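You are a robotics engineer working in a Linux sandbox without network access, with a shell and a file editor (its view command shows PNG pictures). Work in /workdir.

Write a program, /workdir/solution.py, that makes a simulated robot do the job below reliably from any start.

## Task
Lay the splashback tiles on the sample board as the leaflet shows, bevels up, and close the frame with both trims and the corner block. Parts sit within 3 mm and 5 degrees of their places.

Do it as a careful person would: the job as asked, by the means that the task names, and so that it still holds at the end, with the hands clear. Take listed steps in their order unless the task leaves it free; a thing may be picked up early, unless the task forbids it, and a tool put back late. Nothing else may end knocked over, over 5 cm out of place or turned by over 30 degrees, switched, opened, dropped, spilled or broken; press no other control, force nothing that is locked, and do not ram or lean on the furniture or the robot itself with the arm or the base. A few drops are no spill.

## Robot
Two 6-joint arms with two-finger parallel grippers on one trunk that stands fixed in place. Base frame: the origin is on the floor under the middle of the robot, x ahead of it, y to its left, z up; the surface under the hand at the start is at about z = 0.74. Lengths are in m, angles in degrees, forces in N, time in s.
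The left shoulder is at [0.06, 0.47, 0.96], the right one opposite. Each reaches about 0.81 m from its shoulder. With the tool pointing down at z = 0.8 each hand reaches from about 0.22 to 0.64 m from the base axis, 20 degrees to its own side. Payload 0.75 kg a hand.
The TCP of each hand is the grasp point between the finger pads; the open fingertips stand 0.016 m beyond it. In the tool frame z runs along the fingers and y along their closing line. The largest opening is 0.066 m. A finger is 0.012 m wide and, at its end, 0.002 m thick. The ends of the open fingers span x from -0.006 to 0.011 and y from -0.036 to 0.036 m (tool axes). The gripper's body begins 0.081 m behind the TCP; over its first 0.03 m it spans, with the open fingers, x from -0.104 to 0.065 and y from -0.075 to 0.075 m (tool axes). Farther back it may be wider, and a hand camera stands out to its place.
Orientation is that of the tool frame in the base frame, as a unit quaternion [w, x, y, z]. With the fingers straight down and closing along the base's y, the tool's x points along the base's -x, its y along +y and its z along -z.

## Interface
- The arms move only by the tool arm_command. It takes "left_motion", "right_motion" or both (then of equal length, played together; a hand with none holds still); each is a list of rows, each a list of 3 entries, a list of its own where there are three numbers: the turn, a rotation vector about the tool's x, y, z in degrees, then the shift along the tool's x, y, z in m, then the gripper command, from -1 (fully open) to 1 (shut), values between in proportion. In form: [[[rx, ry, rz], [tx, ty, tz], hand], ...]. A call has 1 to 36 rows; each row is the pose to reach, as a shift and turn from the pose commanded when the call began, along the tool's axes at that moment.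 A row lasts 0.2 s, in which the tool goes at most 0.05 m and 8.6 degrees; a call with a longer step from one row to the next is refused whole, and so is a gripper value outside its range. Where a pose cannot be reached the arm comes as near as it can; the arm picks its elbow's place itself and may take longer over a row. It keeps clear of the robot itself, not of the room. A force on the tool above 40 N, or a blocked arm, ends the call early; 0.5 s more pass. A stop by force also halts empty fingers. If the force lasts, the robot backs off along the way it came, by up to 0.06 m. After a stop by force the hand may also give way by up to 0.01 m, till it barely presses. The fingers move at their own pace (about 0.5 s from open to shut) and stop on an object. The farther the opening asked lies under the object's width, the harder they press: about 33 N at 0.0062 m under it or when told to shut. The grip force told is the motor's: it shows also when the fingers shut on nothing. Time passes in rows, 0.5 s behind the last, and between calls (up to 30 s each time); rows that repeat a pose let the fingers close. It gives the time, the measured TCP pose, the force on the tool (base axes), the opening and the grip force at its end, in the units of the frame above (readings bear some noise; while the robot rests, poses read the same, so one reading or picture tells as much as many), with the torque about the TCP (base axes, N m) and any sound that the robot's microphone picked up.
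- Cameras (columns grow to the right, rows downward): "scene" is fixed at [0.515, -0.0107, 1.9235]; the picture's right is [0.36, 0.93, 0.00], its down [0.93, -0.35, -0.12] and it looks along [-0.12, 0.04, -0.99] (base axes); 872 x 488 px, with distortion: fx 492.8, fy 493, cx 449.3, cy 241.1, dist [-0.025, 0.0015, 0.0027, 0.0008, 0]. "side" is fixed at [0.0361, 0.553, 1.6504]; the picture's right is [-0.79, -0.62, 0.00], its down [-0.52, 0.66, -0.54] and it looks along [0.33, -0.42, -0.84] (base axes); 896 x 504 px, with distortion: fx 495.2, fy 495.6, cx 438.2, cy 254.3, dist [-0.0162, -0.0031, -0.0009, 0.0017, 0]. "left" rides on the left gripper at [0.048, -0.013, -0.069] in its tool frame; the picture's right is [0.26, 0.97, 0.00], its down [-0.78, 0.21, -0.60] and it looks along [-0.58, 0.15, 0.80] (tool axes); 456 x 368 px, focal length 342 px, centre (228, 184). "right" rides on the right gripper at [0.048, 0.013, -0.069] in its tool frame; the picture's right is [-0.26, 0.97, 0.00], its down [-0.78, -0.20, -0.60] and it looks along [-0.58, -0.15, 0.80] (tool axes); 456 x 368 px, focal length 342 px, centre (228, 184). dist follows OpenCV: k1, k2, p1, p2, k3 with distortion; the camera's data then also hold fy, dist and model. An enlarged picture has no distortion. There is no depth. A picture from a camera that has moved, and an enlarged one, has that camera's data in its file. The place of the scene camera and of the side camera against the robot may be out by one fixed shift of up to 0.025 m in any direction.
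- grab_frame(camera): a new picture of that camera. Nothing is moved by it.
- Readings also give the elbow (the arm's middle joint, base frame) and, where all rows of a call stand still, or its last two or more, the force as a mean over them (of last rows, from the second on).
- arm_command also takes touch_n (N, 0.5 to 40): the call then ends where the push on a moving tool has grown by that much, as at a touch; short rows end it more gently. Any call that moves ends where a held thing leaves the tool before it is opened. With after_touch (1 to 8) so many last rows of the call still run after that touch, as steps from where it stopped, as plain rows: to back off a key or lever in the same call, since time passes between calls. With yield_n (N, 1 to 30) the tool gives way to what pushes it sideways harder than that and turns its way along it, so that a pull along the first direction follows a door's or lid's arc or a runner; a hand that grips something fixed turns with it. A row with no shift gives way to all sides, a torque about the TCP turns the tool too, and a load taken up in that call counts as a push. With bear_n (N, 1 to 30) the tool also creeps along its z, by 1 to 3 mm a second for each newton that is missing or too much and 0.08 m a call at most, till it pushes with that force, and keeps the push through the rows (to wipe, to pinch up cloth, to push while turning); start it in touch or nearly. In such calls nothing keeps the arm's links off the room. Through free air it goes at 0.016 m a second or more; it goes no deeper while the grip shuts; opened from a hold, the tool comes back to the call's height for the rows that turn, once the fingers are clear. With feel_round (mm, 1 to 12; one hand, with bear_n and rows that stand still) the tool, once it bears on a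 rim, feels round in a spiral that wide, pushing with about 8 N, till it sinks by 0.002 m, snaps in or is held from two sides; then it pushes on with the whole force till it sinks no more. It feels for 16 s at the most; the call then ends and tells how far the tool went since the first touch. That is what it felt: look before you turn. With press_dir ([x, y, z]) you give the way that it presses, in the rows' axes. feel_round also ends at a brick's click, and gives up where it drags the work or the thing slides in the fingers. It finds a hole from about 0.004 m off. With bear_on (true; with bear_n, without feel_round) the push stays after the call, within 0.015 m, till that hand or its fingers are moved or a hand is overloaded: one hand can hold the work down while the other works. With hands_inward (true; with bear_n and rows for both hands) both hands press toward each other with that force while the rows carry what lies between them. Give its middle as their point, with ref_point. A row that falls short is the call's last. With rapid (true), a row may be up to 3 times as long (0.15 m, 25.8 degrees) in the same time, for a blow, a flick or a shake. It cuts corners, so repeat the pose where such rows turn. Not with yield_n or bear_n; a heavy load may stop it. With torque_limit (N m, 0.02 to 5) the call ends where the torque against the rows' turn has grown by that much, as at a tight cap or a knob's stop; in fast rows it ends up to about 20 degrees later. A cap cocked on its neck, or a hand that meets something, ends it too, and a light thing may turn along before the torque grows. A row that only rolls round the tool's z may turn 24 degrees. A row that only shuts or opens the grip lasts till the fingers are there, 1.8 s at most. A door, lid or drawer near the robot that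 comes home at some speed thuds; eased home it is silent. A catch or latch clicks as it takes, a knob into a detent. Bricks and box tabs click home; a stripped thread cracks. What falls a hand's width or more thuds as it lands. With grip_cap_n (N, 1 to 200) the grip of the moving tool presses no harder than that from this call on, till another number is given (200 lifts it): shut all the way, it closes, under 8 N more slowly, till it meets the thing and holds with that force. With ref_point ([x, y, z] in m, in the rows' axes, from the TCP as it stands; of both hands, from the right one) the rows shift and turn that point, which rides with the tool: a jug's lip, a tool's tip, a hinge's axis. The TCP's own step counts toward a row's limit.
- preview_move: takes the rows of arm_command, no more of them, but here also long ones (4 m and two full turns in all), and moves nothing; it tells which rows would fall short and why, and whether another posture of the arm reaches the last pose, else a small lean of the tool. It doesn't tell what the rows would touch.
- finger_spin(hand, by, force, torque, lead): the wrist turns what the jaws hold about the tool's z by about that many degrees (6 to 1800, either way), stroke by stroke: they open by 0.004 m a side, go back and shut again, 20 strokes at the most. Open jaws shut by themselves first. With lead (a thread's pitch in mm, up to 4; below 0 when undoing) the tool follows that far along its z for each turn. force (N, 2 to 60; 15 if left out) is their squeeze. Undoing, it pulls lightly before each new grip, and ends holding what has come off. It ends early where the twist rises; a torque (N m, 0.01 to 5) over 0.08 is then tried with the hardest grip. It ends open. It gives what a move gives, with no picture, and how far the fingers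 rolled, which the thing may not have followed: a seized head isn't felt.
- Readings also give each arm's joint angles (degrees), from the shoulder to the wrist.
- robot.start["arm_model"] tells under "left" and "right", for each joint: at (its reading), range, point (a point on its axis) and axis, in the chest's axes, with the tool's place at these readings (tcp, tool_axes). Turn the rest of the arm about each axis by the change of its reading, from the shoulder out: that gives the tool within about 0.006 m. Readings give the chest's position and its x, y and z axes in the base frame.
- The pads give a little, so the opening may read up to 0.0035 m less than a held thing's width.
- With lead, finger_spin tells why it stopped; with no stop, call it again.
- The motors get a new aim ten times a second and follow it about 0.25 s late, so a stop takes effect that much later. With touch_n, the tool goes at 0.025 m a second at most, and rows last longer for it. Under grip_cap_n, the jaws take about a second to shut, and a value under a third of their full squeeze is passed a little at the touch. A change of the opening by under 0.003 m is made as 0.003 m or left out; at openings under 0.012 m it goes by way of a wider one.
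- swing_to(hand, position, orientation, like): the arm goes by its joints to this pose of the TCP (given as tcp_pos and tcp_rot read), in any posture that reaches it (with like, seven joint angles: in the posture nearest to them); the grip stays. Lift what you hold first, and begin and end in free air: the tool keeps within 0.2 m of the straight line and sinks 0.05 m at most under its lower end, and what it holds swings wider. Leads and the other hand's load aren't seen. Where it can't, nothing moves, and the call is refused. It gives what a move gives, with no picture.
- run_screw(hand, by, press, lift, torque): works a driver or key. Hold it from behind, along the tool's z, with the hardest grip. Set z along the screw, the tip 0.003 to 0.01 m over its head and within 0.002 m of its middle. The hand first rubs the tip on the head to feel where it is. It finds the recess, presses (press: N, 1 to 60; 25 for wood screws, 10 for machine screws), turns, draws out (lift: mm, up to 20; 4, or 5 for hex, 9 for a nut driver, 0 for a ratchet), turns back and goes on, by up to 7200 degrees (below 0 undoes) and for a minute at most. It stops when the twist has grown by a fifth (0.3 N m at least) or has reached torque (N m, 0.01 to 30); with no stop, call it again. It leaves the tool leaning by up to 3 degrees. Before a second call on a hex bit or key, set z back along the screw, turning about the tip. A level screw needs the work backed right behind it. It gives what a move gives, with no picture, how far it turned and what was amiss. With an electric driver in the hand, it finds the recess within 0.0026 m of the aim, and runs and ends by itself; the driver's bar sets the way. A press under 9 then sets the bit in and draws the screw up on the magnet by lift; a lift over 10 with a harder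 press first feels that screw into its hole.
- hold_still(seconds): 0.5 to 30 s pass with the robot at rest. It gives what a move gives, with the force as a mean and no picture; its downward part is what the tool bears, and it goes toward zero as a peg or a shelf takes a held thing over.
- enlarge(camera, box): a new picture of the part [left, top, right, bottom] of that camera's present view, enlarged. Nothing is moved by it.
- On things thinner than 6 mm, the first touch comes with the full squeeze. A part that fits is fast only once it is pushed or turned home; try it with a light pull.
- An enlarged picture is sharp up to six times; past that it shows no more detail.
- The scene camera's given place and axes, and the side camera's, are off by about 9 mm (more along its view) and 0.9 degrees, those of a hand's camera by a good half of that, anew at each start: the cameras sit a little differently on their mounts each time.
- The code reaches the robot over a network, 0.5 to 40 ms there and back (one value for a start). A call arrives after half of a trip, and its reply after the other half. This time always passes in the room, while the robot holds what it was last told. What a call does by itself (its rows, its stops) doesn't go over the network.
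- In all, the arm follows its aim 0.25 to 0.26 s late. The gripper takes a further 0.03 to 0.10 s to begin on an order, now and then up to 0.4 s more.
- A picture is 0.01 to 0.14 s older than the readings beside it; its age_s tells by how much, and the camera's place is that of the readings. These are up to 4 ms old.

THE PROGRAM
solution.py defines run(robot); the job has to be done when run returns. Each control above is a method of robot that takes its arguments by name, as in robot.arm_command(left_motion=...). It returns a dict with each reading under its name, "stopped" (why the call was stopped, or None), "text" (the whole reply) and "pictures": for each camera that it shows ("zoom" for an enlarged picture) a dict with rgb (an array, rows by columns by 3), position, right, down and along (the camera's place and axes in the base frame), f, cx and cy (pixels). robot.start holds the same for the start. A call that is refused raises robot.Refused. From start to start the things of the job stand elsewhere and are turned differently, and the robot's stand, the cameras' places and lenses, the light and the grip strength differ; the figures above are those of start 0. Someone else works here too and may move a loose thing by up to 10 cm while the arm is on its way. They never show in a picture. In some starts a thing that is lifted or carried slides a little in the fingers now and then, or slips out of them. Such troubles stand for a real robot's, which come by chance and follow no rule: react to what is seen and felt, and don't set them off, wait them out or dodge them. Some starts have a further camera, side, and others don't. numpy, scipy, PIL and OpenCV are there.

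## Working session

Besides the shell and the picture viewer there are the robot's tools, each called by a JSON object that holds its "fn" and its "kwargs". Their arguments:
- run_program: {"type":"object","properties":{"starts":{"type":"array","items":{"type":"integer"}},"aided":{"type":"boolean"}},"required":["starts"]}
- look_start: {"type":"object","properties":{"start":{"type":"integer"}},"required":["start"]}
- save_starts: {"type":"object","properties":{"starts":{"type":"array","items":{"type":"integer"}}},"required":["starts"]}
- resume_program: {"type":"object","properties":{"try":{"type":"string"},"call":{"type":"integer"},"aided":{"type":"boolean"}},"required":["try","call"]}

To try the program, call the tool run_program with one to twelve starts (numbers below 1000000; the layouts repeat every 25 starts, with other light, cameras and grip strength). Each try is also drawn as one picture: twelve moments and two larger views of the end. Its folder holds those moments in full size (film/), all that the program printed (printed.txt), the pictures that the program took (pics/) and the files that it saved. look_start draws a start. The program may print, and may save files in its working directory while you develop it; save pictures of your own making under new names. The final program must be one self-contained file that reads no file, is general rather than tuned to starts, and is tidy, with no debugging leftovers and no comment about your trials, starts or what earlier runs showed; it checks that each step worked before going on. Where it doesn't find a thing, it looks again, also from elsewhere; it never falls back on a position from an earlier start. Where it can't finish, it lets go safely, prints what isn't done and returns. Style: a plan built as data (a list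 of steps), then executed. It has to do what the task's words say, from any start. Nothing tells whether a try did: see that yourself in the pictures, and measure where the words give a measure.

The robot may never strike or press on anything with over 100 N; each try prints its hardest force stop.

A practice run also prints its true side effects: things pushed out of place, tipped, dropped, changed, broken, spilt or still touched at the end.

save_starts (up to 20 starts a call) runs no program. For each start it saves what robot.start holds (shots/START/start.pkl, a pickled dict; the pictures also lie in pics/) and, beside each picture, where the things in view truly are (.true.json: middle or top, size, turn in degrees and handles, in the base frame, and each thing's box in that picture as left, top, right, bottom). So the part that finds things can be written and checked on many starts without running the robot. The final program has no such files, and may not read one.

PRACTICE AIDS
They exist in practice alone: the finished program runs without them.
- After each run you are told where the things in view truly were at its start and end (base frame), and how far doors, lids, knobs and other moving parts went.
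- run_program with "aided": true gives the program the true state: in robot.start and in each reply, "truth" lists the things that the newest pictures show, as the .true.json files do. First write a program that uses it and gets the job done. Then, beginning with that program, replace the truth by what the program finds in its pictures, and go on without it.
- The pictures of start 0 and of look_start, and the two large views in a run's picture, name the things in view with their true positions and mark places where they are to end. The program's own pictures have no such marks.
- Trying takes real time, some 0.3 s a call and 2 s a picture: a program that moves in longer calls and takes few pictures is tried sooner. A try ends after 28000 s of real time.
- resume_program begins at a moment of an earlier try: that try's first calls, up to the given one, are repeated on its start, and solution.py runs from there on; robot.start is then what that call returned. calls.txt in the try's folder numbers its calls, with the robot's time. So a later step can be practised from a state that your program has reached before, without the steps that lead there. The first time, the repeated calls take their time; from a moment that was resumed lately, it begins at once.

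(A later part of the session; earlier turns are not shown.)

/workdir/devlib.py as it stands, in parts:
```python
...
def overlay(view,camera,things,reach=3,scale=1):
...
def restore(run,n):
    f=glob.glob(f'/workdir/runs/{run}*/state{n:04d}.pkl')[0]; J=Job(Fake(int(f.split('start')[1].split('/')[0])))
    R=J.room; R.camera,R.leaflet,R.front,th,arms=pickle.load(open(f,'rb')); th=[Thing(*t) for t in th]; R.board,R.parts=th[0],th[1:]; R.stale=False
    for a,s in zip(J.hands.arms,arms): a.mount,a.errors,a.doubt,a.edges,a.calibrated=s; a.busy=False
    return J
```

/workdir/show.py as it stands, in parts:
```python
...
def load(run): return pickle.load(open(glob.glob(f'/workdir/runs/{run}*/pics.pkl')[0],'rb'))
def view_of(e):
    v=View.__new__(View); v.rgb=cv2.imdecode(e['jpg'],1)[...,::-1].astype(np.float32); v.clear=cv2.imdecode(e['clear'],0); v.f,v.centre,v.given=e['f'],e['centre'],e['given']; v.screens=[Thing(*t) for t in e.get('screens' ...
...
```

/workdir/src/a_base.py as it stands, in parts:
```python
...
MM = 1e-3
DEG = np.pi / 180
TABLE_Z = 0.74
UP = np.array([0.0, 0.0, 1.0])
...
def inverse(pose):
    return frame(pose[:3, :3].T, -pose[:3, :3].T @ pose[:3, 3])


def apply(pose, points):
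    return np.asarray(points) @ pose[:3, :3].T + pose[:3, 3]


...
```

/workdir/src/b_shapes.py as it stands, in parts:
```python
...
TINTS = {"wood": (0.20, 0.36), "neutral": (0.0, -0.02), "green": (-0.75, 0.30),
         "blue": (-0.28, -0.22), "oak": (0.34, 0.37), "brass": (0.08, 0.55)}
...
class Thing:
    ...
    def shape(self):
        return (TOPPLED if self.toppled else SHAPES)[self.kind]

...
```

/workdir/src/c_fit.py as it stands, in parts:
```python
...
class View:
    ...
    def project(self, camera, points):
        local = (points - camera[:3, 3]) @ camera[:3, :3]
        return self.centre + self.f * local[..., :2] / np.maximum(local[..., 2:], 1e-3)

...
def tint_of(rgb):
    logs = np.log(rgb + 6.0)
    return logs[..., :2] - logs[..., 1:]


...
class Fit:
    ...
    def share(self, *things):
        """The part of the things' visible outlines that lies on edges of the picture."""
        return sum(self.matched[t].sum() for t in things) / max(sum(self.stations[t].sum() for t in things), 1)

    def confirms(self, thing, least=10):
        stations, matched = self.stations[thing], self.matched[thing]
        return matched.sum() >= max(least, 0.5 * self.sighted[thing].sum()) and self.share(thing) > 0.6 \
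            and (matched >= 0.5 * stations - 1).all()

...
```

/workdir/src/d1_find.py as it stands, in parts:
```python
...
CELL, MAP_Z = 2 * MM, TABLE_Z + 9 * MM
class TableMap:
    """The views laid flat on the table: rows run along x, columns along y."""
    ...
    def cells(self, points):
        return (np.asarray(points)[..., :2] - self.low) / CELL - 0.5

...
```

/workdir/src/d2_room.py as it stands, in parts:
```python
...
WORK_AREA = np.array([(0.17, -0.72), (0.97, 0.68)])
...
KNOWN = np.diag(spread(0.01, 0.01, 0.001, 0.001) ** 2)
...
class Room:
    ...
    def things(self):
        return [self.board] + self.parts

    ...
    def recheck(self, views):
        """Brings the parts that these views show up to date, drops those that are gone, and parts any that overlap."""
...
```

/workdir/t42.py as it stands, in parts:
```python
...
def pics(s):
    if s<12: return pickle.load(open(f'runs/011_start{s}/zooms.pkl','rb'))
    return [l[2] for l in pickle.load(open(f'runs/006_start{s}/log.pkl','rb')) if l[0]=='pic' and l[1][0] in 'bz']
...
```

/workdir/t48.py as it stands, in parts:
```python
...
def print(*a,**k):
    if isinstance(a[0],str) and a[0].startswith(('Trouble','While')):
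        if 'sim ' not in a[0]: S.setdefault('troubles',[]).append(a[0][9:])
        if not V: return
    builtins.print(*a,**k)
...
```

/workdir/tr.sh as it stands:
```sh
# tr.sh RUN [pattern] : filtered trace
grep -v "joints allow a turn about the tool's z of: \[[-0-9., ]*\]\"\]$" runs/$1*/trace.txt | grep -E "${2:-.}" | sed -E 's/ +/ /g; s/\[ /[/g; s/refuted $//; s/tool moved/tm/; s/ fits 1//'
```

```bash
cd /workdir && cat src/c_fit.py src/d1_find.py
```

```text
# ---------------------------------------------------------------- fitting models to pictures

class View:
    """An undistorted picture, the pixels of it that are of use, and screens that may hide the work."""

    def __init__(self, picture):
        self.rgb = picture["rgb"].astype(np.float32)
        self.f, self.centre = picture["f"], np.array([picture["cx"], picture["cy"]]) - 0.5
        axes = np.array([picture[name] for name in ("right", "down", "along")], float).T
        self.given = frame(Rotation.from_matrix(axes).as_matrix(), picture["position"])
        self.clear, self.screens = np.ones(self.rgb.shape[:2], np.uint8), []

    def project(self, camera, points):
        local = (points - camera[:3, 3]) @ camera[:3, :3]
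        return self.centre + self.f * local[..., :2] / np.maximum(local[..., 2:], 1e-3)

    def rays(self, camera, pixels):
        local = np.c_[(pixels - self.centre) / self.f, np.ones(len(pixels))]
        return unit(local @ camera[:3, :3].T)

    def hide(self, camera, points):
        outline = cv2.convexHull(np.clip(self.project(camera, points), -2e4, 2e4).astype(np.int32))
        cv2.fillConvexPoly(self.clear, outline, 0)

    def sample(self, pixels, image=None):
        """Values of the image at pixels (rows by columns by 2); zero outside it."""
        image = self.rgb if image is None else image
        return cv2.remap(image, pixels.astype(np.float32), None, cv2.INTER_LINEAR)

    def shows(self, pixels):
        if pixels.size == 0:
            return np.zeros(pixels.shape[:-1], bool)
        pixels = np.nan_to_num(pixels, nan=-9.0)
        return self.sample(pixels.reshape(-1, 1, 2), self.clear).reshape(pixels.shape[:-1]) > 0


def tint_of(rgb):
    logs = np.log(rgb + 6.0)
    return logs[..., :2] - logs[..., 1:]


def cast(eye, rays, things, inset=0.0):
    """Distance to the first solid along each ray, and that solid's tint."""
    distance = np.full(len(rays), np.inf)
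    tints = np.tile(TINTS["wood"], (len(rays), 1))
    for thing in things:
        origin = (eye - thing.place) @ thing.pose[:3, :3]
        local = rays @ thing.pose[:3, :3]
        for solid in thing.shape.solids:
            if solid.tint == "hole":
                continue
            to_middle = solid.middle - origin
            near = np.flatnonzero(to_middle @ to_middle - (local @ to_middle) ** 2 < solid.radius ** 2)
            rate = local[near] @ solid.normals.T
            at = (solid.offsets - inset - solid.normals @ origin) / np.where(rate == 0, 1e-12, rate)
            enter = np.where(rate < 0, at, -np.inf).max(1)
            leave = np.where(rate >= 0, at, np.inf).min(1)
            hit = (enter < leave) & (enter > 0) & (enter < distance[near])
            distance[near[hit]] = enter[hit]
            tints[near[hit]] = TINTS[solid.tint]
    return distance, tints


@dataclass
class Edges:
    """Model points, each with the pixel and the normal of the picture edge found for it.

    A seam, or a side seen against its own tint, may show no edge; all other points are firm.
    """
    view: View
    owner: np.ndarray
    end: np.ndarray
    local: np.ndarray
    pixel: np.ndarray
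    normal: np.ndarray
    weight: np.ndarray
    firm: np.ndarray


def find_edges(view, camera, things, reach):
    """Seeks every visible side of the things within reach pixels of where it is expected.

    A side shows up to three parallel lines (foot, shoulder, top of the bevel), which are sought
    together, and only where the tint changes across them as the model says it should.
    """
    solids = [(i, thing, solid) for i, thing in enumerate(things) for solid in thing.shape.solids]
    owner = np.concatenate([np.full(len(s.points), i) for i, _, s in solids])
    end = np.concatenate([np.abs(s.outward[:, 0]) > 0.5 for _, _, s in solids])
    local = np.concatenate([s.points for _, _, s in solids])
    points = np.concatenate([apply(t.pose, s.points) for _, t, s in solids])
    along = np.concatenate([s.along @ t.pose[:3, :3].T for _, t, s in solids])
    inside = np.concatenate([np.tile(TINTS.get(s.tint, (np.nan, np.nan)), (len(s.points), 1))
                             for _, _, s in solids])
    eye = camera[:3, 3]
    pixels = view.project(camera, points)
    keep = view.shows(pixels[:, 1]) & ((points[:, 1] - eye) @ camera[:3, 2] > 0.03)
    owner, end, local, points, along, inside, pixels = (
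        a[keep] for a in (owner, end, local, points, along, inside, pixels))
    rays = np.nan_to_num(points - eye).reshape(-1, 3)
    first, _ = cast(eye, unit(rays), things + view.screens, 0.3 * MM)
    seen = (first > np.linalg.norm(rays, axis=1)).reshape(-1, 3) & ~np.isnan(points[..., 0])
    keep = seen[:, 1]
    owner, end, local, points, along, inside, pixels, seen = (
        a[keep] for a in (owner, end, local, points, along, inside, pixels, seen))
    pixel = pixels[:, 1]
    if len(pixel) == 0:
        return Edges(view, owner, end, local[:, 1], pixel, pixel, np.zeros(0), end)
    tangent = unit(view.project(camera, points[:, 1] + along * MM) - pixel)
    normal = np.c_[-tangent[:, 1], tangent[:, 0]]
    lines = np.where(seen, np.nan_to_num(((pixels - pixel[:, None]) * normal[:, None]).sum(-1)), 0)
    seen &= np.abs(lines) < 30
    lines = np.where(seen, lines, 0)
    outer = np.maximum(lines[:, 0], 0) + 2.5
    past = view.rays(camera, pixel + normal * outer[:, None])
    distance, outside = cast(eye, past, things + view.screens)
    abutting = eye[2] + past[:, 2] * distance > points[:, 0, 2] + 3 * MM

    pad = int(np.abs(lines).max()) + 6
    steps = np.arange(-reach - pad, reach + pad + 0.1, 0.5)
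    track = pixel[:, None] + normal[:, None] * steps[None, :, None]
    profile = sum(view.sample(track + t * tangent[:, None]) for t in (-1.5, -0.5, 0.5, 1.5)) / 4
    free = view.sample(track, view.clear.astype(np.float32))
    slope = np.zeros(track.shape[:2], np.float32)
    slope[:, 2:-2] = np.linalg.norm(profile[:, 4:] - profile[:, :-4], axis=-1)
    slope = cv2.GaussianBlur(slope, (5, 1), 1.0) / (profile.mean((1, 2))[:, None] + 30)
    strength = np.sqrt(slope + 0.02) - np.sqrt(0.02)
    shifts = np.arange(-reach, reach + 0.1, 0.5)
    rows = np.tile(np.arange(len(pixel))[:, None], (1, len(shifts)))

    def at(image, offset):
        return view.sample(np.dstack([(shifts + offset[:, None] - steps[0]) * 2, rows]), image)

    score = sum(at(strength, lines[:, k]) * seen[:, k:k + 1] for k in range(3))
    within, beyond = at(profile, np.full(len(pixel), -2.0)), at(profile, outer)
    step = np.nan_to_num(outside - inside)
    size = np.linalg.norm(step, axis=1)[:, None]
    change = tint_of(beyond) - tint_of(within)
    share = (change * step[:, None]).sum(-1) / (size ** 2 + 1e-9)
    agreement = np.where(size > 0.1, np.clip((share - 0.15) / 0.4, 0, 1), 0.5)
    contrast = np.abs(np.log((beyond.sum(-1) + 20) / (within.sum(-1) + 20)))
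    agreement = np.where(np.isnan(inside[:, :1]), np.minimum(contrast / 0.4, 1), agreement)
    score *= agreement * (at(free, np.full(len(pixel), -3.0)) > 0.99) * (at(free, outer + 1) > 0.99)
    best = np.argmax(score * np.exp(-0.5 * (shifts / reach) ** 2), 1)
    index = np.arange(len(best))
    left, peak, right = (score[index, np.clip(best + k, 0, len(shifts) - 1)] for k in (-1, 0, 1))
    fine = 0.5 * (left - right) / np.minimum(left - 2 * peak + right, -1e-6)
    shift = shifts[best] + 0.5 * np.clip(fine, -1, 1)
    weight = np.clip((peak - 0.08) / 0.3, 0, 1) * (best > 0) * (best < len(shifts) - 1)
    firm = (size[:, 0] > 0.1) & ~abutting | np.isnan(inside[:, 0])
    return Edges(view, owner, end, local[:, 1], pixel + normal * shift[:, None], normal, weight, firm)


@dataclass
class Fit:
    """For each thing, its stations [long sides, ends]: those in sight, those that tell, those on an edge."""
    camera: np.ndarray
    covariance: np.ndarray
    sighted: dict
    stations: dict
    matched: dict

    def share(self, *things):
        """The part of the things' visible outlines that lies on edges of the picture."""
        return sum(self.matched[t].sum() for t in things) / max(sum(self.stations[t].sum() for t in things), 1)

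    def confirms(self, thing, least=10):
        stations, matched = self.stations[thing], self.matched[thing]
        return matched.sum() >= max(least, 0.5 * self.sighted[thing].sum()) and self.share(thing) > 0.6 \
            and (matched >= 0.5 * stations - 1).all()

    def refutes(self, thing):
        return self.stations[thing].sum() >= 20 and self.share(thing) < 0.35


def fit(views, camera, covariance, things, doubts, reaches=(8, 4, 2), start=None, carried=False):
    """Adjusts the camera, and the things that have a doubt (in their own axes), to the views' edges.

    If the last thing is carried along with the camera, its doubt is that of its place in the hand.
    """
    free = [thing for thing in things if thing in doubts]
    priors = [camera] + [thing.pose for thing in free]
    axes = [block_diag(t.pose[:3, :3], t.pose[:3, :3]) / doubts[t] for t in free]
    information = block_diag(np.linalg.inv(covariance), *(a @ a.T for a in axes))
    if carried:
        link = np.eye(len(information))
        link[-6:, :6] = -rates(lambda step: nudged(camera, step) @ inverse(camera) @ priors[-1], np.zeros(6))
        information = link.T @ information @ link
    column = np.array([6 + 6 * free.index(t) if t in free else -1 for t in things])
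    camera = camera if start is None else start
    for reach in reaches:
        found = [find_edges(view, camera, things, reach) for view in views]
        for scale in (reach, reach / 2, reach / 3, reach / 3):
            now = [camera] + [thing.pose for thing in free]
            matrix = information.copy()
            pull = -information @ np.concatenate([difference(a, b) for a, b in zip(now, priors)])
            poses = np.array([thing.pose for thing in things])
            counts = np.zeros((3, len(things), 2))
            for edges in found:
                view, owner = edges.view, edges.owner
                arm = np.einsum("nij,nj->ni", poses[owner, :3, :3], edges.local)
                points = arm + poses[owner, :3, 3]
                seen = (points - camera[:3, 3]) @ camera[:3, :3]
                miss = ((view.project(camera, points) - edges.pixel) * edges.normal).sum(1)
                rate = np.c_[edges.normal, -(edges.normal * seen[:, :2]).sum(1) / seen[:, 2]]
                rate = rate * view.f / seen[:, 2:] @ camera[:3, :3].T
                jacobian = np.zeros((len(miss), len(pull)))
                jacobian[:, :6] = -np.c_[rate, np.cross(points - camera[:3, 3], rate)]
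                moving = np.flatnonzero(column[owner] >= 0)
                jacobian[moving[:, None], column[owner[moving], None] + np.arange(6)] = \
                    np.c_[rate, np.cross(arm, rate)][moving]
                weight = edges.weight * (edges.firm | (edges.weight > 0.45))
                weight /= (1 + (miss / scale) ** 2) ** 2 * max(scale, 1.0) ** 2
                matrix += jacobian.T @ (jacobian * weight[:, None])
                pull -= jacobian.T @ (weight * miss)
                hit = (edges.weight > 0.15) & (np.abs(miss) < np.maximum(1.2, 0.45 * MM * view.f / seen[:, 2]))
                for count, counted in zip(counts, (True, edges.firm | hit, hit)):
                    np.add.at(count, (owner, edges.end.astype(int)), counted)
            step = np.linalg.solve(matrix, pull).reshape(-1, 6)
            camera = nudged(camera, step[0])
            for thing, own in zip(free, step[1:]):
                thing.pose = nudged(thing.pose, own)
    return Fit(camera, np.linalg.inv(matrix)[:6, :6], *(dict(zip(things, count)) for count in counts))


def align_roughly(view, camera, things, step=5, margin=14):
    """The camera, turned so that the tints of the model lie best on those of the picture."""
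    height, width = (n // step for n in view.clear.shape)
    columns, rows = (np.arange(-margin, n + margin) * step + (step - 1) / 2 for n in (width, height))
    pixels = np.dstack(np.meshgrid(columns, rows))
    _, tints = cast(camera[:3, 3], view.rays(camera, pixels.reshape(-1, 2)), things + view.screens)
    model = cv2.GaussianBlur(np.float32(tints.reshape(pixels.shape)), (0, 0), 1.0)
    inner = pixels[margin:-margin, margin:-margin]
    seen = tint_of(view.sample(inner, cv2.blur(view.rgb, (step, step))))
    score = cv2.matchTemplate(model, seen, cv2.TM_CCOEFF_NORMED, mask=np.float32(view.shows(inner)))
    row, column = np.unravel_index(np.argmax(np.nan_to_num(score, nan=-1, posinf=-1, neginf=-1)), score.shape)
    right, down = (np.array([column, row]) - margin) * step / view.f * 0.9
    return camera @ frame(turn([-down, right, 0]))


# ---------------------------------------------------------------- finding things on the table

CELL, MAP_Z = 2 * MM, TABLE_Z + 9 * MM


class TableMap:
    """The views laid flat on the table: rows run along x, columns along y."""

    def __init__(self, views, camera, low, high):
        self.low = np.array(low, float)
        xs, ys = (np.arange(a, b, CELL / 2) + CELL / 4 for a, b in zip(low, high))
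        xs, ys = xs[:len(xs) // 2 * 2], ys[:len(ys) // 2 * 2]
        grid = np.dstack(np.meshgrid(xs, ys, indexing="ij") + (np.full((len(xs), len(ys)), MAP_Z),))
        rgb, known = np.zeros(grid.shape, np.float32), np.zeros(grid.shape[:2], np.float32)
        for view in sorted(views, key=lambda v: v.f):
            pixels = view.project(camera, grid)
            covered = view.sample(pixels, view.clear.astype(np.float32)) > 0.999
            rgb[covered], known[covered] = view.sample(pixels)[covered], 1
        self.rgb, known = (cv2.resize(a, None, fx=0.5, fy=0.5, interpolation=cv2.INTER_AREA) for a in (rgb, known))
        self.known = known > 0.99
        self.tint = tint_of(self.rgb)
        warm = self.known & (self.tint.sum(-1) > np.percentile(self.tint.sum(-1)[self.known], 50)) \
            & (self.tint[..., 0] > 0)
        self.tint += np.float32(TINTS["wood"]) - np.median(self.tint[warm], 0)

    def point(self, cell):
        return self.low + (np.array(cell) + 0.5) * CELL

    def cells(self, points):
        return (np.asarray(points)[..., :2] - self.low) / CELL - 0.5

    def likeness(self, tint):
        """1 where the map has this tint, 0 where it is wood or unknown."""
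        red, yellow = np.moveaxis(self.tint - np.float32(TINTS["wood"]), -1, 0)
        value = {"neutral": np.minimum(-(red + yellow) / 0.3, (red + 0.42) / 0.1),
                 "green": np.minimum((-red - 0.25) / 0.15, (yellow + 0.45) / 0.1),
                 "blue": np.minimum(-red / 0.3, (-yellow - 0.35) / 0.15),
                 "oak": (red - 0.3 * yellow) / 0.14,
                 "brass": np.minimum((yellow - 1.8 * red) / 0.3, np.minimum(yellow + 0.15, red + 0.35) / 0.1)}[tint]
        return np.clip(value, 0, 1) * self.known

    def search(self, tint, size, yaws, count=1):
        """The best places (score, x, y, yaw) of a rectangle of this tint, set off from around it."""
        likeness = self.likeness(tint).astype(np.float32)
        half = int(np.hypot(*size[:2]) / 2 / CELL) + 6
        offsets = np.dstack(np.mgrid[-half:half + 1, -half:half + 1]) * CELL
        best, best_yaw = np.full(likeness.shape, -1.0, np.float32), np.zeros(likeness.shape)
        for yaw in yaws:
            out = (np.abs(offsets @ rot_z(yaw)[:2, :2]) - np.array(size[:2]) / 2).max(-1)
            core, ring = out < -1 * MM, (out > 2 * MM) & (out < 8 * MM)
            score = cv2.filter2D(likeness, -1, np.float32(core / core.sum() - ring / ring.sum()),
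                                 borderType=cv2.BORDER_REPLICATE)
            best_yaw[score > best] = yaw
            best = np.maximum(best, score)
        places = []
        for _ in range(count):
            cell = np.unravel_index(np.argmax(best), best.shape)
            places.append((float(best[cell]), *self.point(cell), best_yaw[cell]))
            outline = rectangle(0, 0, *np.add(size[:2], size[1] * 0.8))
            self.paint(best, flat(*places[-1][1:3], 0, best_yaw[cell]), outline, -1)
        return places

    def paint(self, image, pose, outline, value):
        corners = apply(pose, np.c_[outline, np.zeros(len(outline))])
        cv2.fillConvexPoly(image, np.int32(np.round(self.cells(corners)[:, ::-1])), value)

    def blank_unchanged(self, before):
        """Paints as bare wood all that looks as it did before."""
        change = cv2.blur(np.log((self.rgb + 20) / (before + 20)) * self.known[..., None], (2, 2))
        changed = cv2.morphologyEx(np.uint8(np.abs(change).max(-1) > 0.08), cv2.MORPH_CLOSE, np.ones((19, 19)))
        self.tint[changed == 0] = TINTS["wood"]

    def blank(self, pose, solid):
        """Paints a solid that is accounted for as bare wood."""
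        middle = solid.corners.mean(0)
        self.paint(self.tint, pose, solid.corners + np.sign(solid.corners - middle) * 2 * MM, TINTS["wood"])
```

View /workdir/runs/034_start134/film.png

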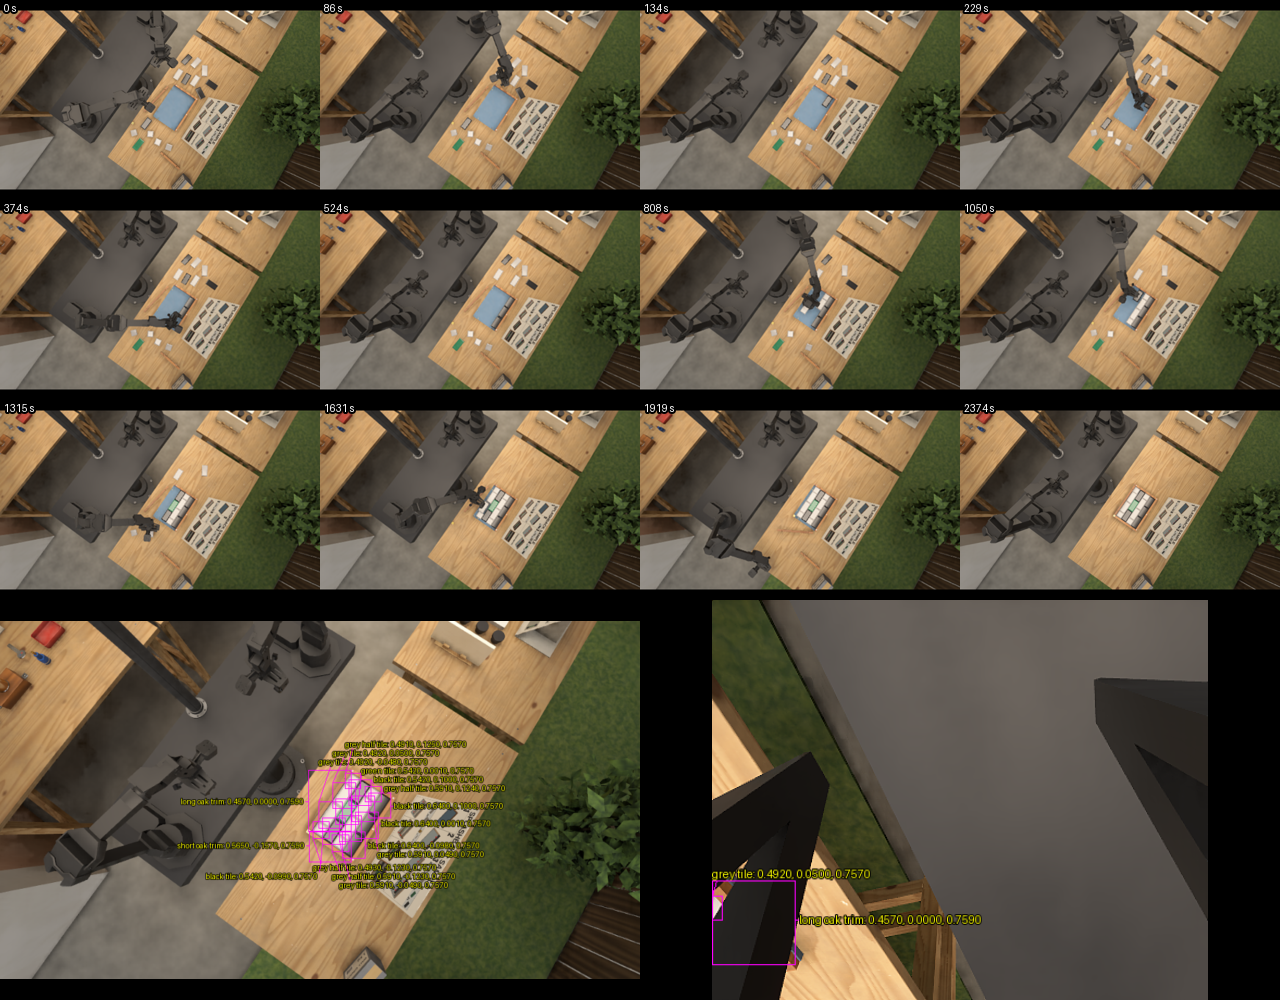

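```bash
cd /workdir && cat t31.py; python3 t31.py 034_start134 1229 10 11 14 && cp v/a.jpg v/b.jpg; python3 t31.py 034_start134 1063 10 11 14
```

```text
# close-up of slots in the last survey (or at call n): t31.py RUN n slot...
from show import *
import sys
run=sys.argv[1]; L=load(run); n=int(sys.argv[2]) or max(e['n'] for e in L if e['tag']=='survey'); J=restore(run,n); rows=[]
for k in sys.argv[3:]:
    c=J.place(SLOTS[int(k)])[:3,3]+UP*0.008; ims=[]
    for e in L:
        if e['tag']=='survey' and e['n']==n:
            v=view_of(e); p=v.project(e['camera'],c).astype(int)
            if (p>-10).all() and (p<np.array(v.clear.shape[::-1])+10).all():
                r=75; sc=3; pad=lambda im,s:np.pad(im,((100*s,100*s),(100*s,100*s),(0,0)))[(p[1]+100-r)*s:(p[1]+100+r)*s,(p[0]+100-r)*s:(p[0]+100+r)*s]
                ims+=[pad(cv2.resize(v.rgb[...,::-1].astype(np.uint8),None,fx=sc,fy=sc,interpolation=cv2.INTER_CUBIC),sc),pad(overlay(v,e['camera'],J.room.things,2,sc),sc)]
    rows.append(np.hstack((ims+[ims[0]*0])[:3]))
cv2.imwrite('v/a.jpg',np.vstack(rows),[1,90])
```

View /workdir/v/b.jpg

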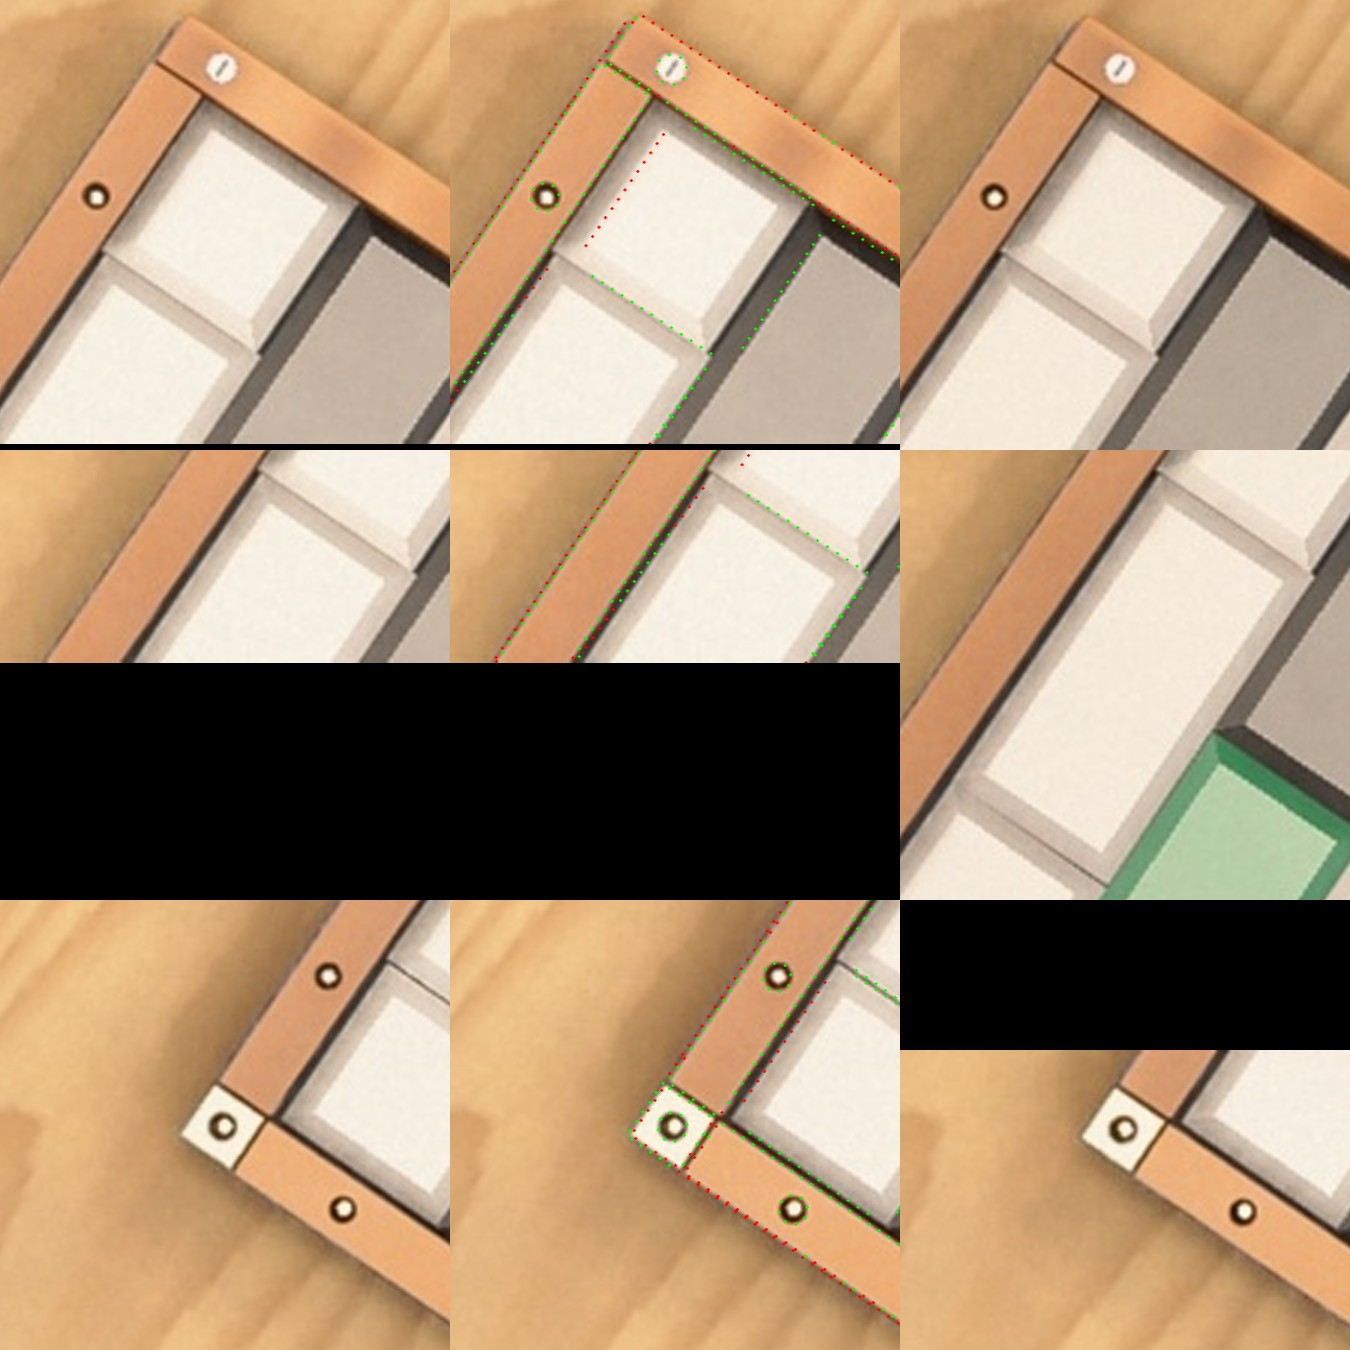

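View /workdir/v/a.jpg

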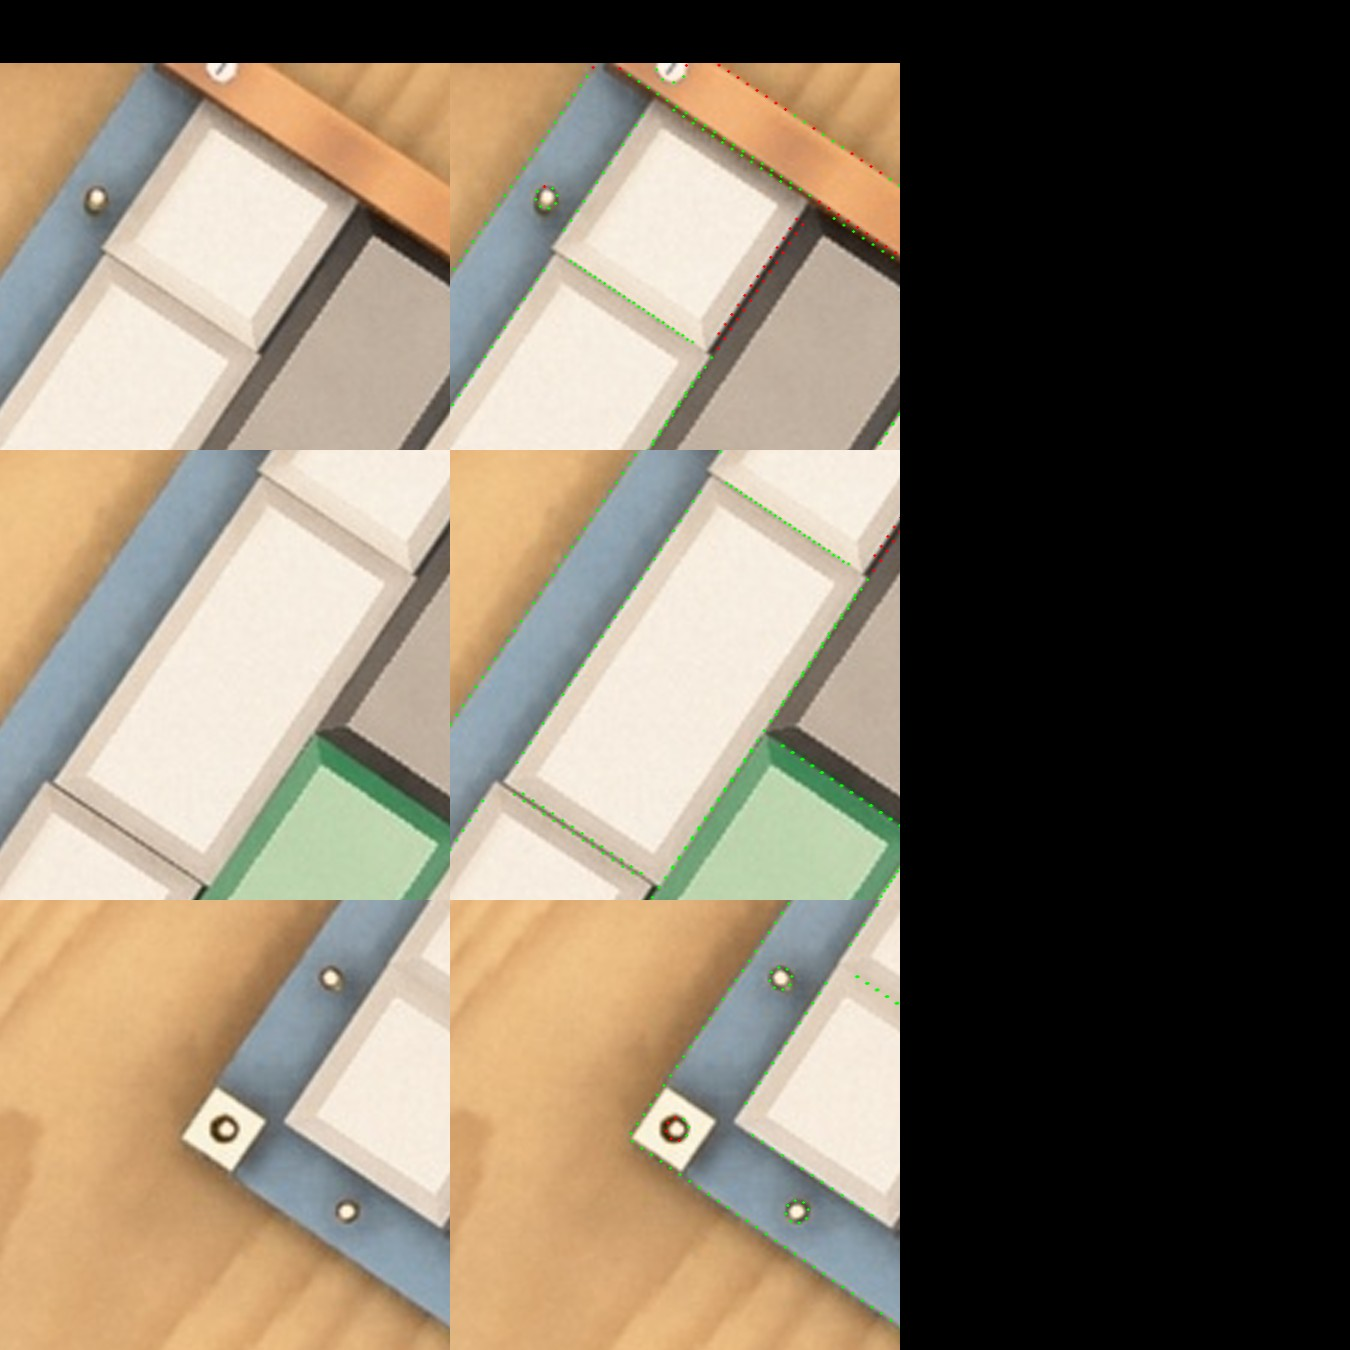

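```bash
cd /workdir && cat > t55.py <<'EOF'
# replay a survey: t55.py RUN n_before n : prints examine hypotheses
from show import *
import sys, devlib
run=sys.argv[1]; L=load(run); J=restore(run,int(sys.argv[2])); n=int(sys.argv[3]); R=J.room
views=[view_of(e) for e in L if e['tag']=='survey' and e['n']==n]
B=inverse(R.board.pose)
def bp(p):
    b=B@p; return np.r_[b[:3,3]/MM,Rotation.from_matrix(b[:3,:3]).as_euler('xyz')/DEG].round(1)
_fit=devlib.fit
def fit(views,camera,cov,things,doubts,reaches=(8,4,2),*a,**k):
    f=_fit(views,camera,cov,things,doubts,reaches,*a,**k)
    if len(doubts)==1 and reaches==(3,2):
        p=things[-1]; print('  ',p.kind,p.toppled,bp(p.pose),f.sighted[p],f.stations[p],f.matched[p],'%.2f'%f.share(p),f.confirms(p))
    elif len(doubts)>1: print('ALL',[(p.kind[:4],round(f.share(p),2)) for p in doubts])
    return f
devlib.fit=fit
R.recheck(views)
EOF
python3 t55.py 034_start134 1063 1078
```

```text
ALL [('blac', np.float64(1.0)), ('blac', np.float64(1.0)), ('grey', np.float64(1.0)), ('blac', np.float64(0.99)), ('gree', np.float64(1.0)), ('half', np.float64(0.99)), ('shor', np.float64(0.92)), ('half', np.float64(1.0)), ('grey', np.float64(1.0)), ('half', np.float64(0.99)), ('blac', np.float64(1.0)), ('half', np.float64(0.66)), ('blac', np.float64(0.76)), ('grey', np.float64(1.0)), ('grey', np.float64(0.99)), ('long', np.float64(0.79))]
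   half tile False [-174.   -24.6   11.6   -0.    -0.    -0.1] [71. 78.] [70. 78.] [70. 28.] 0.66 False
   half tile False [-174.1  -23.9   11.6    0.     0.     0.2] [26. 78.] [26. 78.] [26. 30.] 0.54 False
   half tile False [-174.1  -23.9   11.6    0.     0.     0. ] [26. 78.] [26. 78.] [26. 26.] 0.50 False
   half tile False [-174.   -28.6   11.6    0.    -0.    -0.1] [43. 78.] [43. 78.] [ 0. 26.] 0.21 False
   black tile False [-122.8  -49.6   11.6    0.    -0.   -90. ] [166.  70.] [163.  69.] [107.  69.] 0.76 True
   black tile False [-122.8  -49.6   11.6    0.    -0.   -90. ] [166.  70.] [163.  69.] [107.  69.] 0.76 True
   black tile False [-122.8  -49.6   11.6    0.    -0.   -90. ] [166.  70.] [163.  69.] [107.  69.] 0.76 True
   black tile False [-122.9  -49.6   11.6    0.    -0.   -90. ] [166.  70.] [162.  69.] [106.  69.] 0.76 True
   black tile False [-122.8  -49.6   11.6    0.    -0.   -90. ] [166.  70.] [163.  69.] [107.  69.] 0.76 True
   black tile False [-122.8  -49.6   11.6    0.    -0.   -90. ] [166.  70.] [163.  69.] [107.  69.] 0.76 True
   black tile False [-122.8  -55.6   11.6    0.    -0.   -90. ] [156.  52.] [153.  52.] [105.   0.] 0.51 False
   long trim False [-128.9 -408.3   -0.     0.    -0.    30. ] [377.  39.] [377.  39.] [302.  28.] 0.79 True
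   long trim False [-128.9 -408.3   -0.     0.    -0.    30. ] [377.  39.] [377.  39.] [302.  28.] 0.79 True
   long trim False [-128.9 -408.3   -0.     0.    -0.    30. ] [377.  39.] [377.  39.] [302.  27.] 0.79 True
   long trim False [-128.9 -408.3   -0.     0.    -0.    30. ] [377.  39.] [377.  39.] [302.  27.] 0.79 True
   long trim False [-128.9 -408.3   -0.     0.    -0.    30. ] [377.  39.] [377.  39.] [302.  27.] 0.79 True
   long trim False [-135.  -411.9   -0.     0.    -0.    30. ] [382.  39.] [382.  39.] [289.   4.] 0.70 False
   long trim False [-122.7 -404.8   -0.     0.    -0.    30. ] [370.  34.] [370.  34.] [289.   3.] 0.72 False
   long trim False [-125.1 -418.5   -0.     0.    -0.    30.1] [379.  39.] [379.  39.] [ 5. 11.] 0.04 False
   long trim False [-135.1 -393.9   -0.     0.    -0.    29.9] [376.  36.] [374.  35.] [187.   5.] 0.47 False
   long trim False [-140.1 -414.9   -0.     0.    -0.    30. ] [386.  39.] [386.  39.] [285.   0.] 0.67 False
   long trim False [-117.6 -401.8   -0.     0.    -0.    30. ] [367.  33.] [367.  33.] [280.   0.] 0.70 False
   long trim True [-130.1 -407.4   -0.     0.    -0.    30. ] [370.  12.] [370.  12.] [173.   7.] 0.47 False
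   long trim True [-130.1 -407.4   -0.     0.    -0.    30. ] [370.  12.] [370.  12.] [174.   7.] 0.47 False
   long trim True [-130.1 -407.4   -0.     0.    -0.    30. ] [370.  12.] [370.  12.] [173.   7.] 0.47 False
   long trim True [-130.1 -407.4   -0.     0.    -0.    30. ] [370.  12.] [370.  12.] [176.   7.] 0.48 False
   long trim True [-130.5 -406.6   -0.     0.    -0.    29.3] [370.  12.] [370.  12.] [156.   6.] 0.42 False
   long trim True [-134.8 -410.1   -0.     0.    -0.    30. ] [373.  12.] [373.  12.] [173.   0.] 0.45 False
   long trim True [-128.7 -406.6   -0.     0.    -0.    30. ] [368.  12.] [368.  12.] [174.   4.] 0.47 False
   long trim True [-122.2 -419.9   -0.     0.    -0.    30. ] [370.  12.] [370.  12.] [5. 0.] 0.01 False
   long trim True [-134.2 -394.5   -0.     0.    -0.    29.9] [367.  12.] [367.  12.] [186.   3.] 0.50 False
   long trim True [-140.8 -413.6   -0.     0.    -0.    30. ] [378.  12.] [378.  12.] [172.   0.] 0.44 False
   long trim True [-118.3 -400.6   -0.     0.    -0.    30. ] [360.  12.] [360.  12.] [168.   0.] 0.45 False
```

```bash
cd /workdir && cat > t56.py <<'EOF'
# crops of survey n at base points: t56.py RUN n x,y x,y ...
from show import *
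import sys
run=sys.argv[1]; L=load(run); n=int(sys.argv[2]) or min(e['n'] for e in L if e['tag']=='survey'); J=restore(run,n); ims=[]
for a in sys.argv[3:]:
    c=np.r_[[float(x)*MM for x in a.lstrip('b').split(',')],0.012]; c=apply(J.room.board.pose,c) if a[0]=='b' else c+UP*TABLE_Z
    for e in L:
        if e['tag']=='survey' and e['n']==n:
            v=view_of(e); p=v.project(e['camera'],c).astype(int)
            if (p>5).all() and (p<np.array(v.clear.shape[::-1])-5).all():
                r=40; sc=3; pad=lambda im,s:np.pad(im,((100*s,100*s),(100*s,100*s),(0,0)))[(p[1]+100-r)*s:(p[1]+100+r)*s,(p[0]+100-r)*s:(p[0]+100+r)*s]
                ims+=[np.vstack([pad(cv2.resize(v.rgb[...,::-1].astype(np.uint8),None,fx=sc,fy=sc,interpolation=cv2.INTER_CUBIC),sc),pad(overlay(v,e['camera'],J.room.things,2,sc),sc)])]
                print(a,v.rgb[p[1]+7,p[0]],tint_of(v.rgb[p[1]+7,p[0]]),v.rgb[p[1]+25,p[0]]); break
cv2.imwrite('v/a.jpg',np.hstack(ims),[1,90])
EOF
python3 t56.py 034_start134 0 331,-320 b189,502 437,-660; bash tr.sh 034_start134 "survey" | grep -c TOPP;  bash tr.sh 034_start134 "survey" | head -2 | cut -c1-200
```

```text
331,-320 [252. 239. 205.] [0.05 0.15] [222. 179. 126.]
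b189,502 [43. 47. 22.] [-0.08  0.64] [193. 142.  89.]
437,-660 [133. 124. 107.] [0.07 0.14] [133. 121. 107.]
34
 3.1 17 survey: pics to #14; 17 parts, missing []; laid: corner-TOPPLED:b(184.7_501.7_0.0_|_0.0_-0.0_2.2)
 111.7 63 survey: pics to #27; 17 parts, missing []; laid: corner-TOPPLED:b(184.7_501.7_0.0_|_0.0_-0.0_2.2)
```

View /workdir/v/a.jpg

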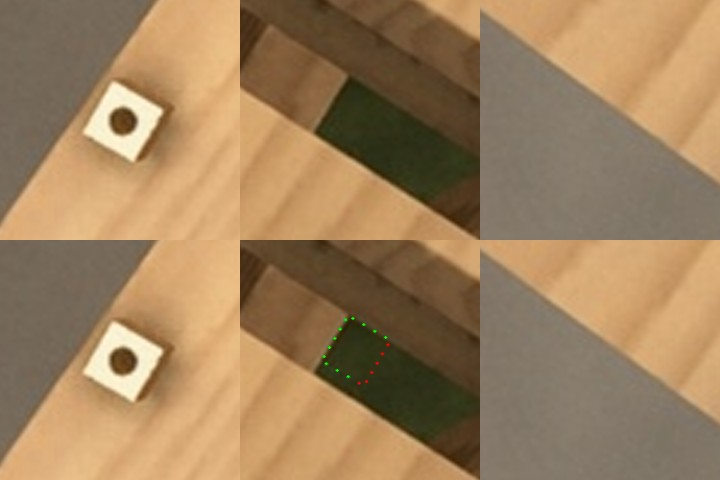

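```bash
cd /workdir && cat > t57.py <<'EOF'
# look of the block in first surveys; caches first-survey views in v/first_RUN.pkl
from show import *
import sys
for d in sorted(glob.glob('runs/0*/pics.pkl')):
    run=d.split('/')[1]
    if int(run[:3])<14: continue
    c=f'v/sv_{run}.pkl'
    if not os.path.exists(c):
        L=[e for e in pickle.load(open(d,'rb')) if e['tag']=='survey']; ns=[e['n'] for e in L]
        full=sorted(n for n in set(ns) if ns.count(n)>=7)
        pickle.dump({n:[e for e in L if e['n']==n] for n in full},open(c,'wb'))
    S=pickle.load(open(c,'rb'))
    if not S: continue
    es=S[min(S)]; th=[Thing(*t) for t in es[0]['after']]; cam=es[0]['camera']; views=[view_of(e) for e in es]
    b=[t for t in th if t.kind=='corner block']
    if not b: print(run,'none'); continue
    b=b[0]; T=TableMap(views,cam,*WORK_AREA); wood=np.median(T.rgb.sum(-1)[T.known&(np.abs(T.tint-TINTS['wood']).max(-1)<0.08)])
    ring=apply(b.pose,np.array([(x,y,13.4) for x in (-5,0,5) for y in (-5,0,5) if x or y])*MM); cells=np.round(T.cells(cam[:3,3]+(ring-cam[:3,3])*(MAP_Z-cam[2,3])/(ring-cam[:3,3])[:,2:])).astype(int)
    t=np.median(T.tint[tuple(cells.T)],0)-TINTS['wood']; l=np.log(np.median(T.rgb[tuple(cells.T)].sum(-1))/wood)
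    f=fit(views,cam,KNOWN,th,{},(2,))
    print(run,'TOPPLED'*b.toppled,t.round(2),'lift %.2f wood %.0f share %.2f'%(l,wood,f.share(b)),f.stations[b],flush=True)
EOF
python3 t57.py 2>&1 | awk '{printf "%s | ", $0; if (NR%2==0) print ""}' | sed 's/_start/_/g; s/ \+/ /g'; du -sh v; df -h /workdir | tail -1
```

```text
014_0 [-0.02 0.34] lift 0.04 wood 413 share 1.00 [12. 16.] | 014_5 [-0.03 0.32] lift 0.21 wood 422 share 0.93 [24. 32.] | 
015_0 [-0.02 0.34] lift 0.04 wood 413 share 1.00 [12. 16.] | 017_0 [-0.02 0.34] lift 0.04 wood 413 share 1.00 [12. 16.] | 
018_0 [-0.02 0.34] lift 0.04 wood 413 share 1.00 [12. 16.] | 019_0 [-0.02 0.33] lift 0.04 wood 413 share 1.00 [12. 16.] | 
020_5 [-0.02 0.33] lift 0.21 wood 422 share 0.93 [24. 32.] | 021_12 [-0.15 0.15] lift 0.35 wood 445 share 1.00 [12. 16.] | 
022_3 [-0.02 0.32] lift 0.11 wood 476 share 1.00 [24. 32.] | 023_31 [-0.03 0.28] lift 0.13 wood 397 share 0.97 [31. 40.] | 
023_37 [-0.01 0.34] lift 0.07 wood 463 share 0.85 [24. 24.] | 023_45 [-0.12 0.32] lift 0.10 wood 582 share 0.94 [17. 18.] | 
024_101 [-0.03 0.3 ] lift 0.25 wood 351 share 1.00 [48. 64.] | 024_102 [-0. 0.35] lift 0.06 wood 482 share 1.00 [48. 64.] | 
024_109 [-0.03 0.3 ] lift 0.14 wood 473 share 0.96 [24. 32.] | 024_110 [-0.02 0.27] lift 0.13 wood 446 share 1.00 [12. 16.] | 
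024_116 [-0.09 0.25] lift 0.37 wood 409 share 0.94 [13. 19.] | 024_37 [-0.01 0.32] lift 0.08 wood 463 share 0.85 [24. 24.] | 
025_101 [-0.03 0.3 ] lift 0.25 wood 351 share 1.00 [48. 64.] | 025_102 [-0. 0.35] lift 0.06 wood 482 share 1.00 [48. 64.] | 
025_37 [-0.01 0.34] lift 0.07 wood 463 share 0.85 [24. 24.] | 026_101 [-0.03 0.3 ] lift 0.25 wood 351 share 1.00 [48. 64.] | 
026_102 [-0. 0.35] lift 0.05 wood 482 share 1.00 [48. 64.] | 026_37 [-0.01 0.32] lift 0.08 wood 463 share 0.85 [24. 24.] | 
027_103 [-0.02 0.3 ] lift 0.09 wood 410 share 0.91 [24. 32.] | 027_104 [-0.04 0.28] lift 0.38 wood 379 share 0.89 [14. 21.] | 
027_107 [0.01 0.36] lift 0.01 wood 356 share 1.00 [24. 32.] | 027_108 [-0.03 0.32] lift 0.10 wood 362 share 1.00 [24. 32.] | 
028_103 [-0.02 0.3 ] lift 0.09 wood 410 share 0.91 [24. 32.] | 028_104 [-0.04 0.3 ] lift 0.39 wood 379 share 1.00 [12. 16.] | 
028_107 [0.01 0.36] lift 0.01 wood 356 share 1.00 [24. 32.] | 029_103 [-0.02 0.3 ] lift 0.09 wood 410 share 0.91 [24. 32.] | 
029_104 [-0.04 0.3 ] lift 0.39 wood 379 share 1.00 [12. 16.] | 029_107 [0.01 0.36] lift 0.01 wood 356 share 1.00 [24. 32.] | 
030_111 [-0.03 0.26] lift 0.09 wood 389 share 0.88 [30. 42.] | 030_113 [-0.01 0.31] lift 0.12 wood 437 share 1.00 [24. 32.] | 
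030_114 [-0.02 0.33] lift 0.25 wood 410 share 1.00 [12. 16.] | 030_118 [-0.04 0.3 ] lift 0.23 wood 374 share 0.98 [20. 24.] | 
030_119 [-0.21 0.06] lift 0.45 wood 421 share 1.00 [24. 32.] | 030_121 [-0.02 0.28] lift 0.06 wood 432 share 1.00 [12. 16.] | 
032_113 [-0.02 0.31] lift 0.11 wood 437 share 1.00 [24. 32.] | 032_115 [-0.01 0.33] lift 0.25 wood 376 share 1.00 [24. 32.] | 
032_117 [-0.04 0.28] lift 0.15 wood 447 share 1.00 [24. 32.] | 032_119 [-0.21 0.06] lift 0.45 wood 421 share 1.00 [24. 32.] | 
032_121 [-0.02 0.28] lift 0.06 wood 432 share 1.00 [12. 16.] | 032_128 [-0.01 0.35] lift 0.06 wood 393 share 1.00 [12. 16.] | 
033_106 [-0.01 0.36] lift 0.01 wood 408 share 1.00 [24. 32.] | 033_112 [-0.05 0.32] lift 0.37 wood 326 share 0.95 [35. 42.] | 
033_120 [-0.07 0.3 ] lift 0.39 wood 384 share 1.00 [24. 32.] | 033_122 [-0. 0.34] lift 0.28 wood 399 share 1.00 [24. 32.] | 
033_123 [-0.01 0.32] lift 0.11 wood 442 share 1.00 [24. 32.] | 033_124 [-0.01 0.35] lift 0.10 wood 427 share 1.00 [48. 64.] | 
033_129 [-0. 0.34] lift 0.23 wood 377 share 1.00 [24. 32.] | 033_144 [-0.01 0.34] lift 0.19 wood 373 share 1.00 [24. 32.] | 
034_125 [-0.01 0.32] lift 0.19 wood 411 share 1.00 [24. 32.] | 034_126 [-0.11 0.19] lift 0.23 wood 493 share 1.00 [36. 48.] | 
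034_127 [-0.04 0.3 ] lift 0.13 wood 336 share 1.00 [24. 32.] | 034_130 [-0.02 0.3 ] lift 0.20 wood 373 share 1.00 [24. 32.] | 
034_132 [0. 0.35] lift 0.26 wood 380 share 1.00 [24. 32.] | 034_133 [-0.03 0.29] lift 0.18 wood 322 share 0.91 [24. 32.] | 
034_134 TOPPLED [-0.26 0.36] lift -1.39 wood 482 share 0.68 [12. 13.] | 034_135 [-0.03 0.28] lift 0.18 wood 391 share 1.00 [24. 32.] | 
034_141 [-0.12 0.13] lift 0.48 wood 403 share 1.00 [24. 32.] | 559M	v
/dev/vda        252G   11G   71G  13% /
```

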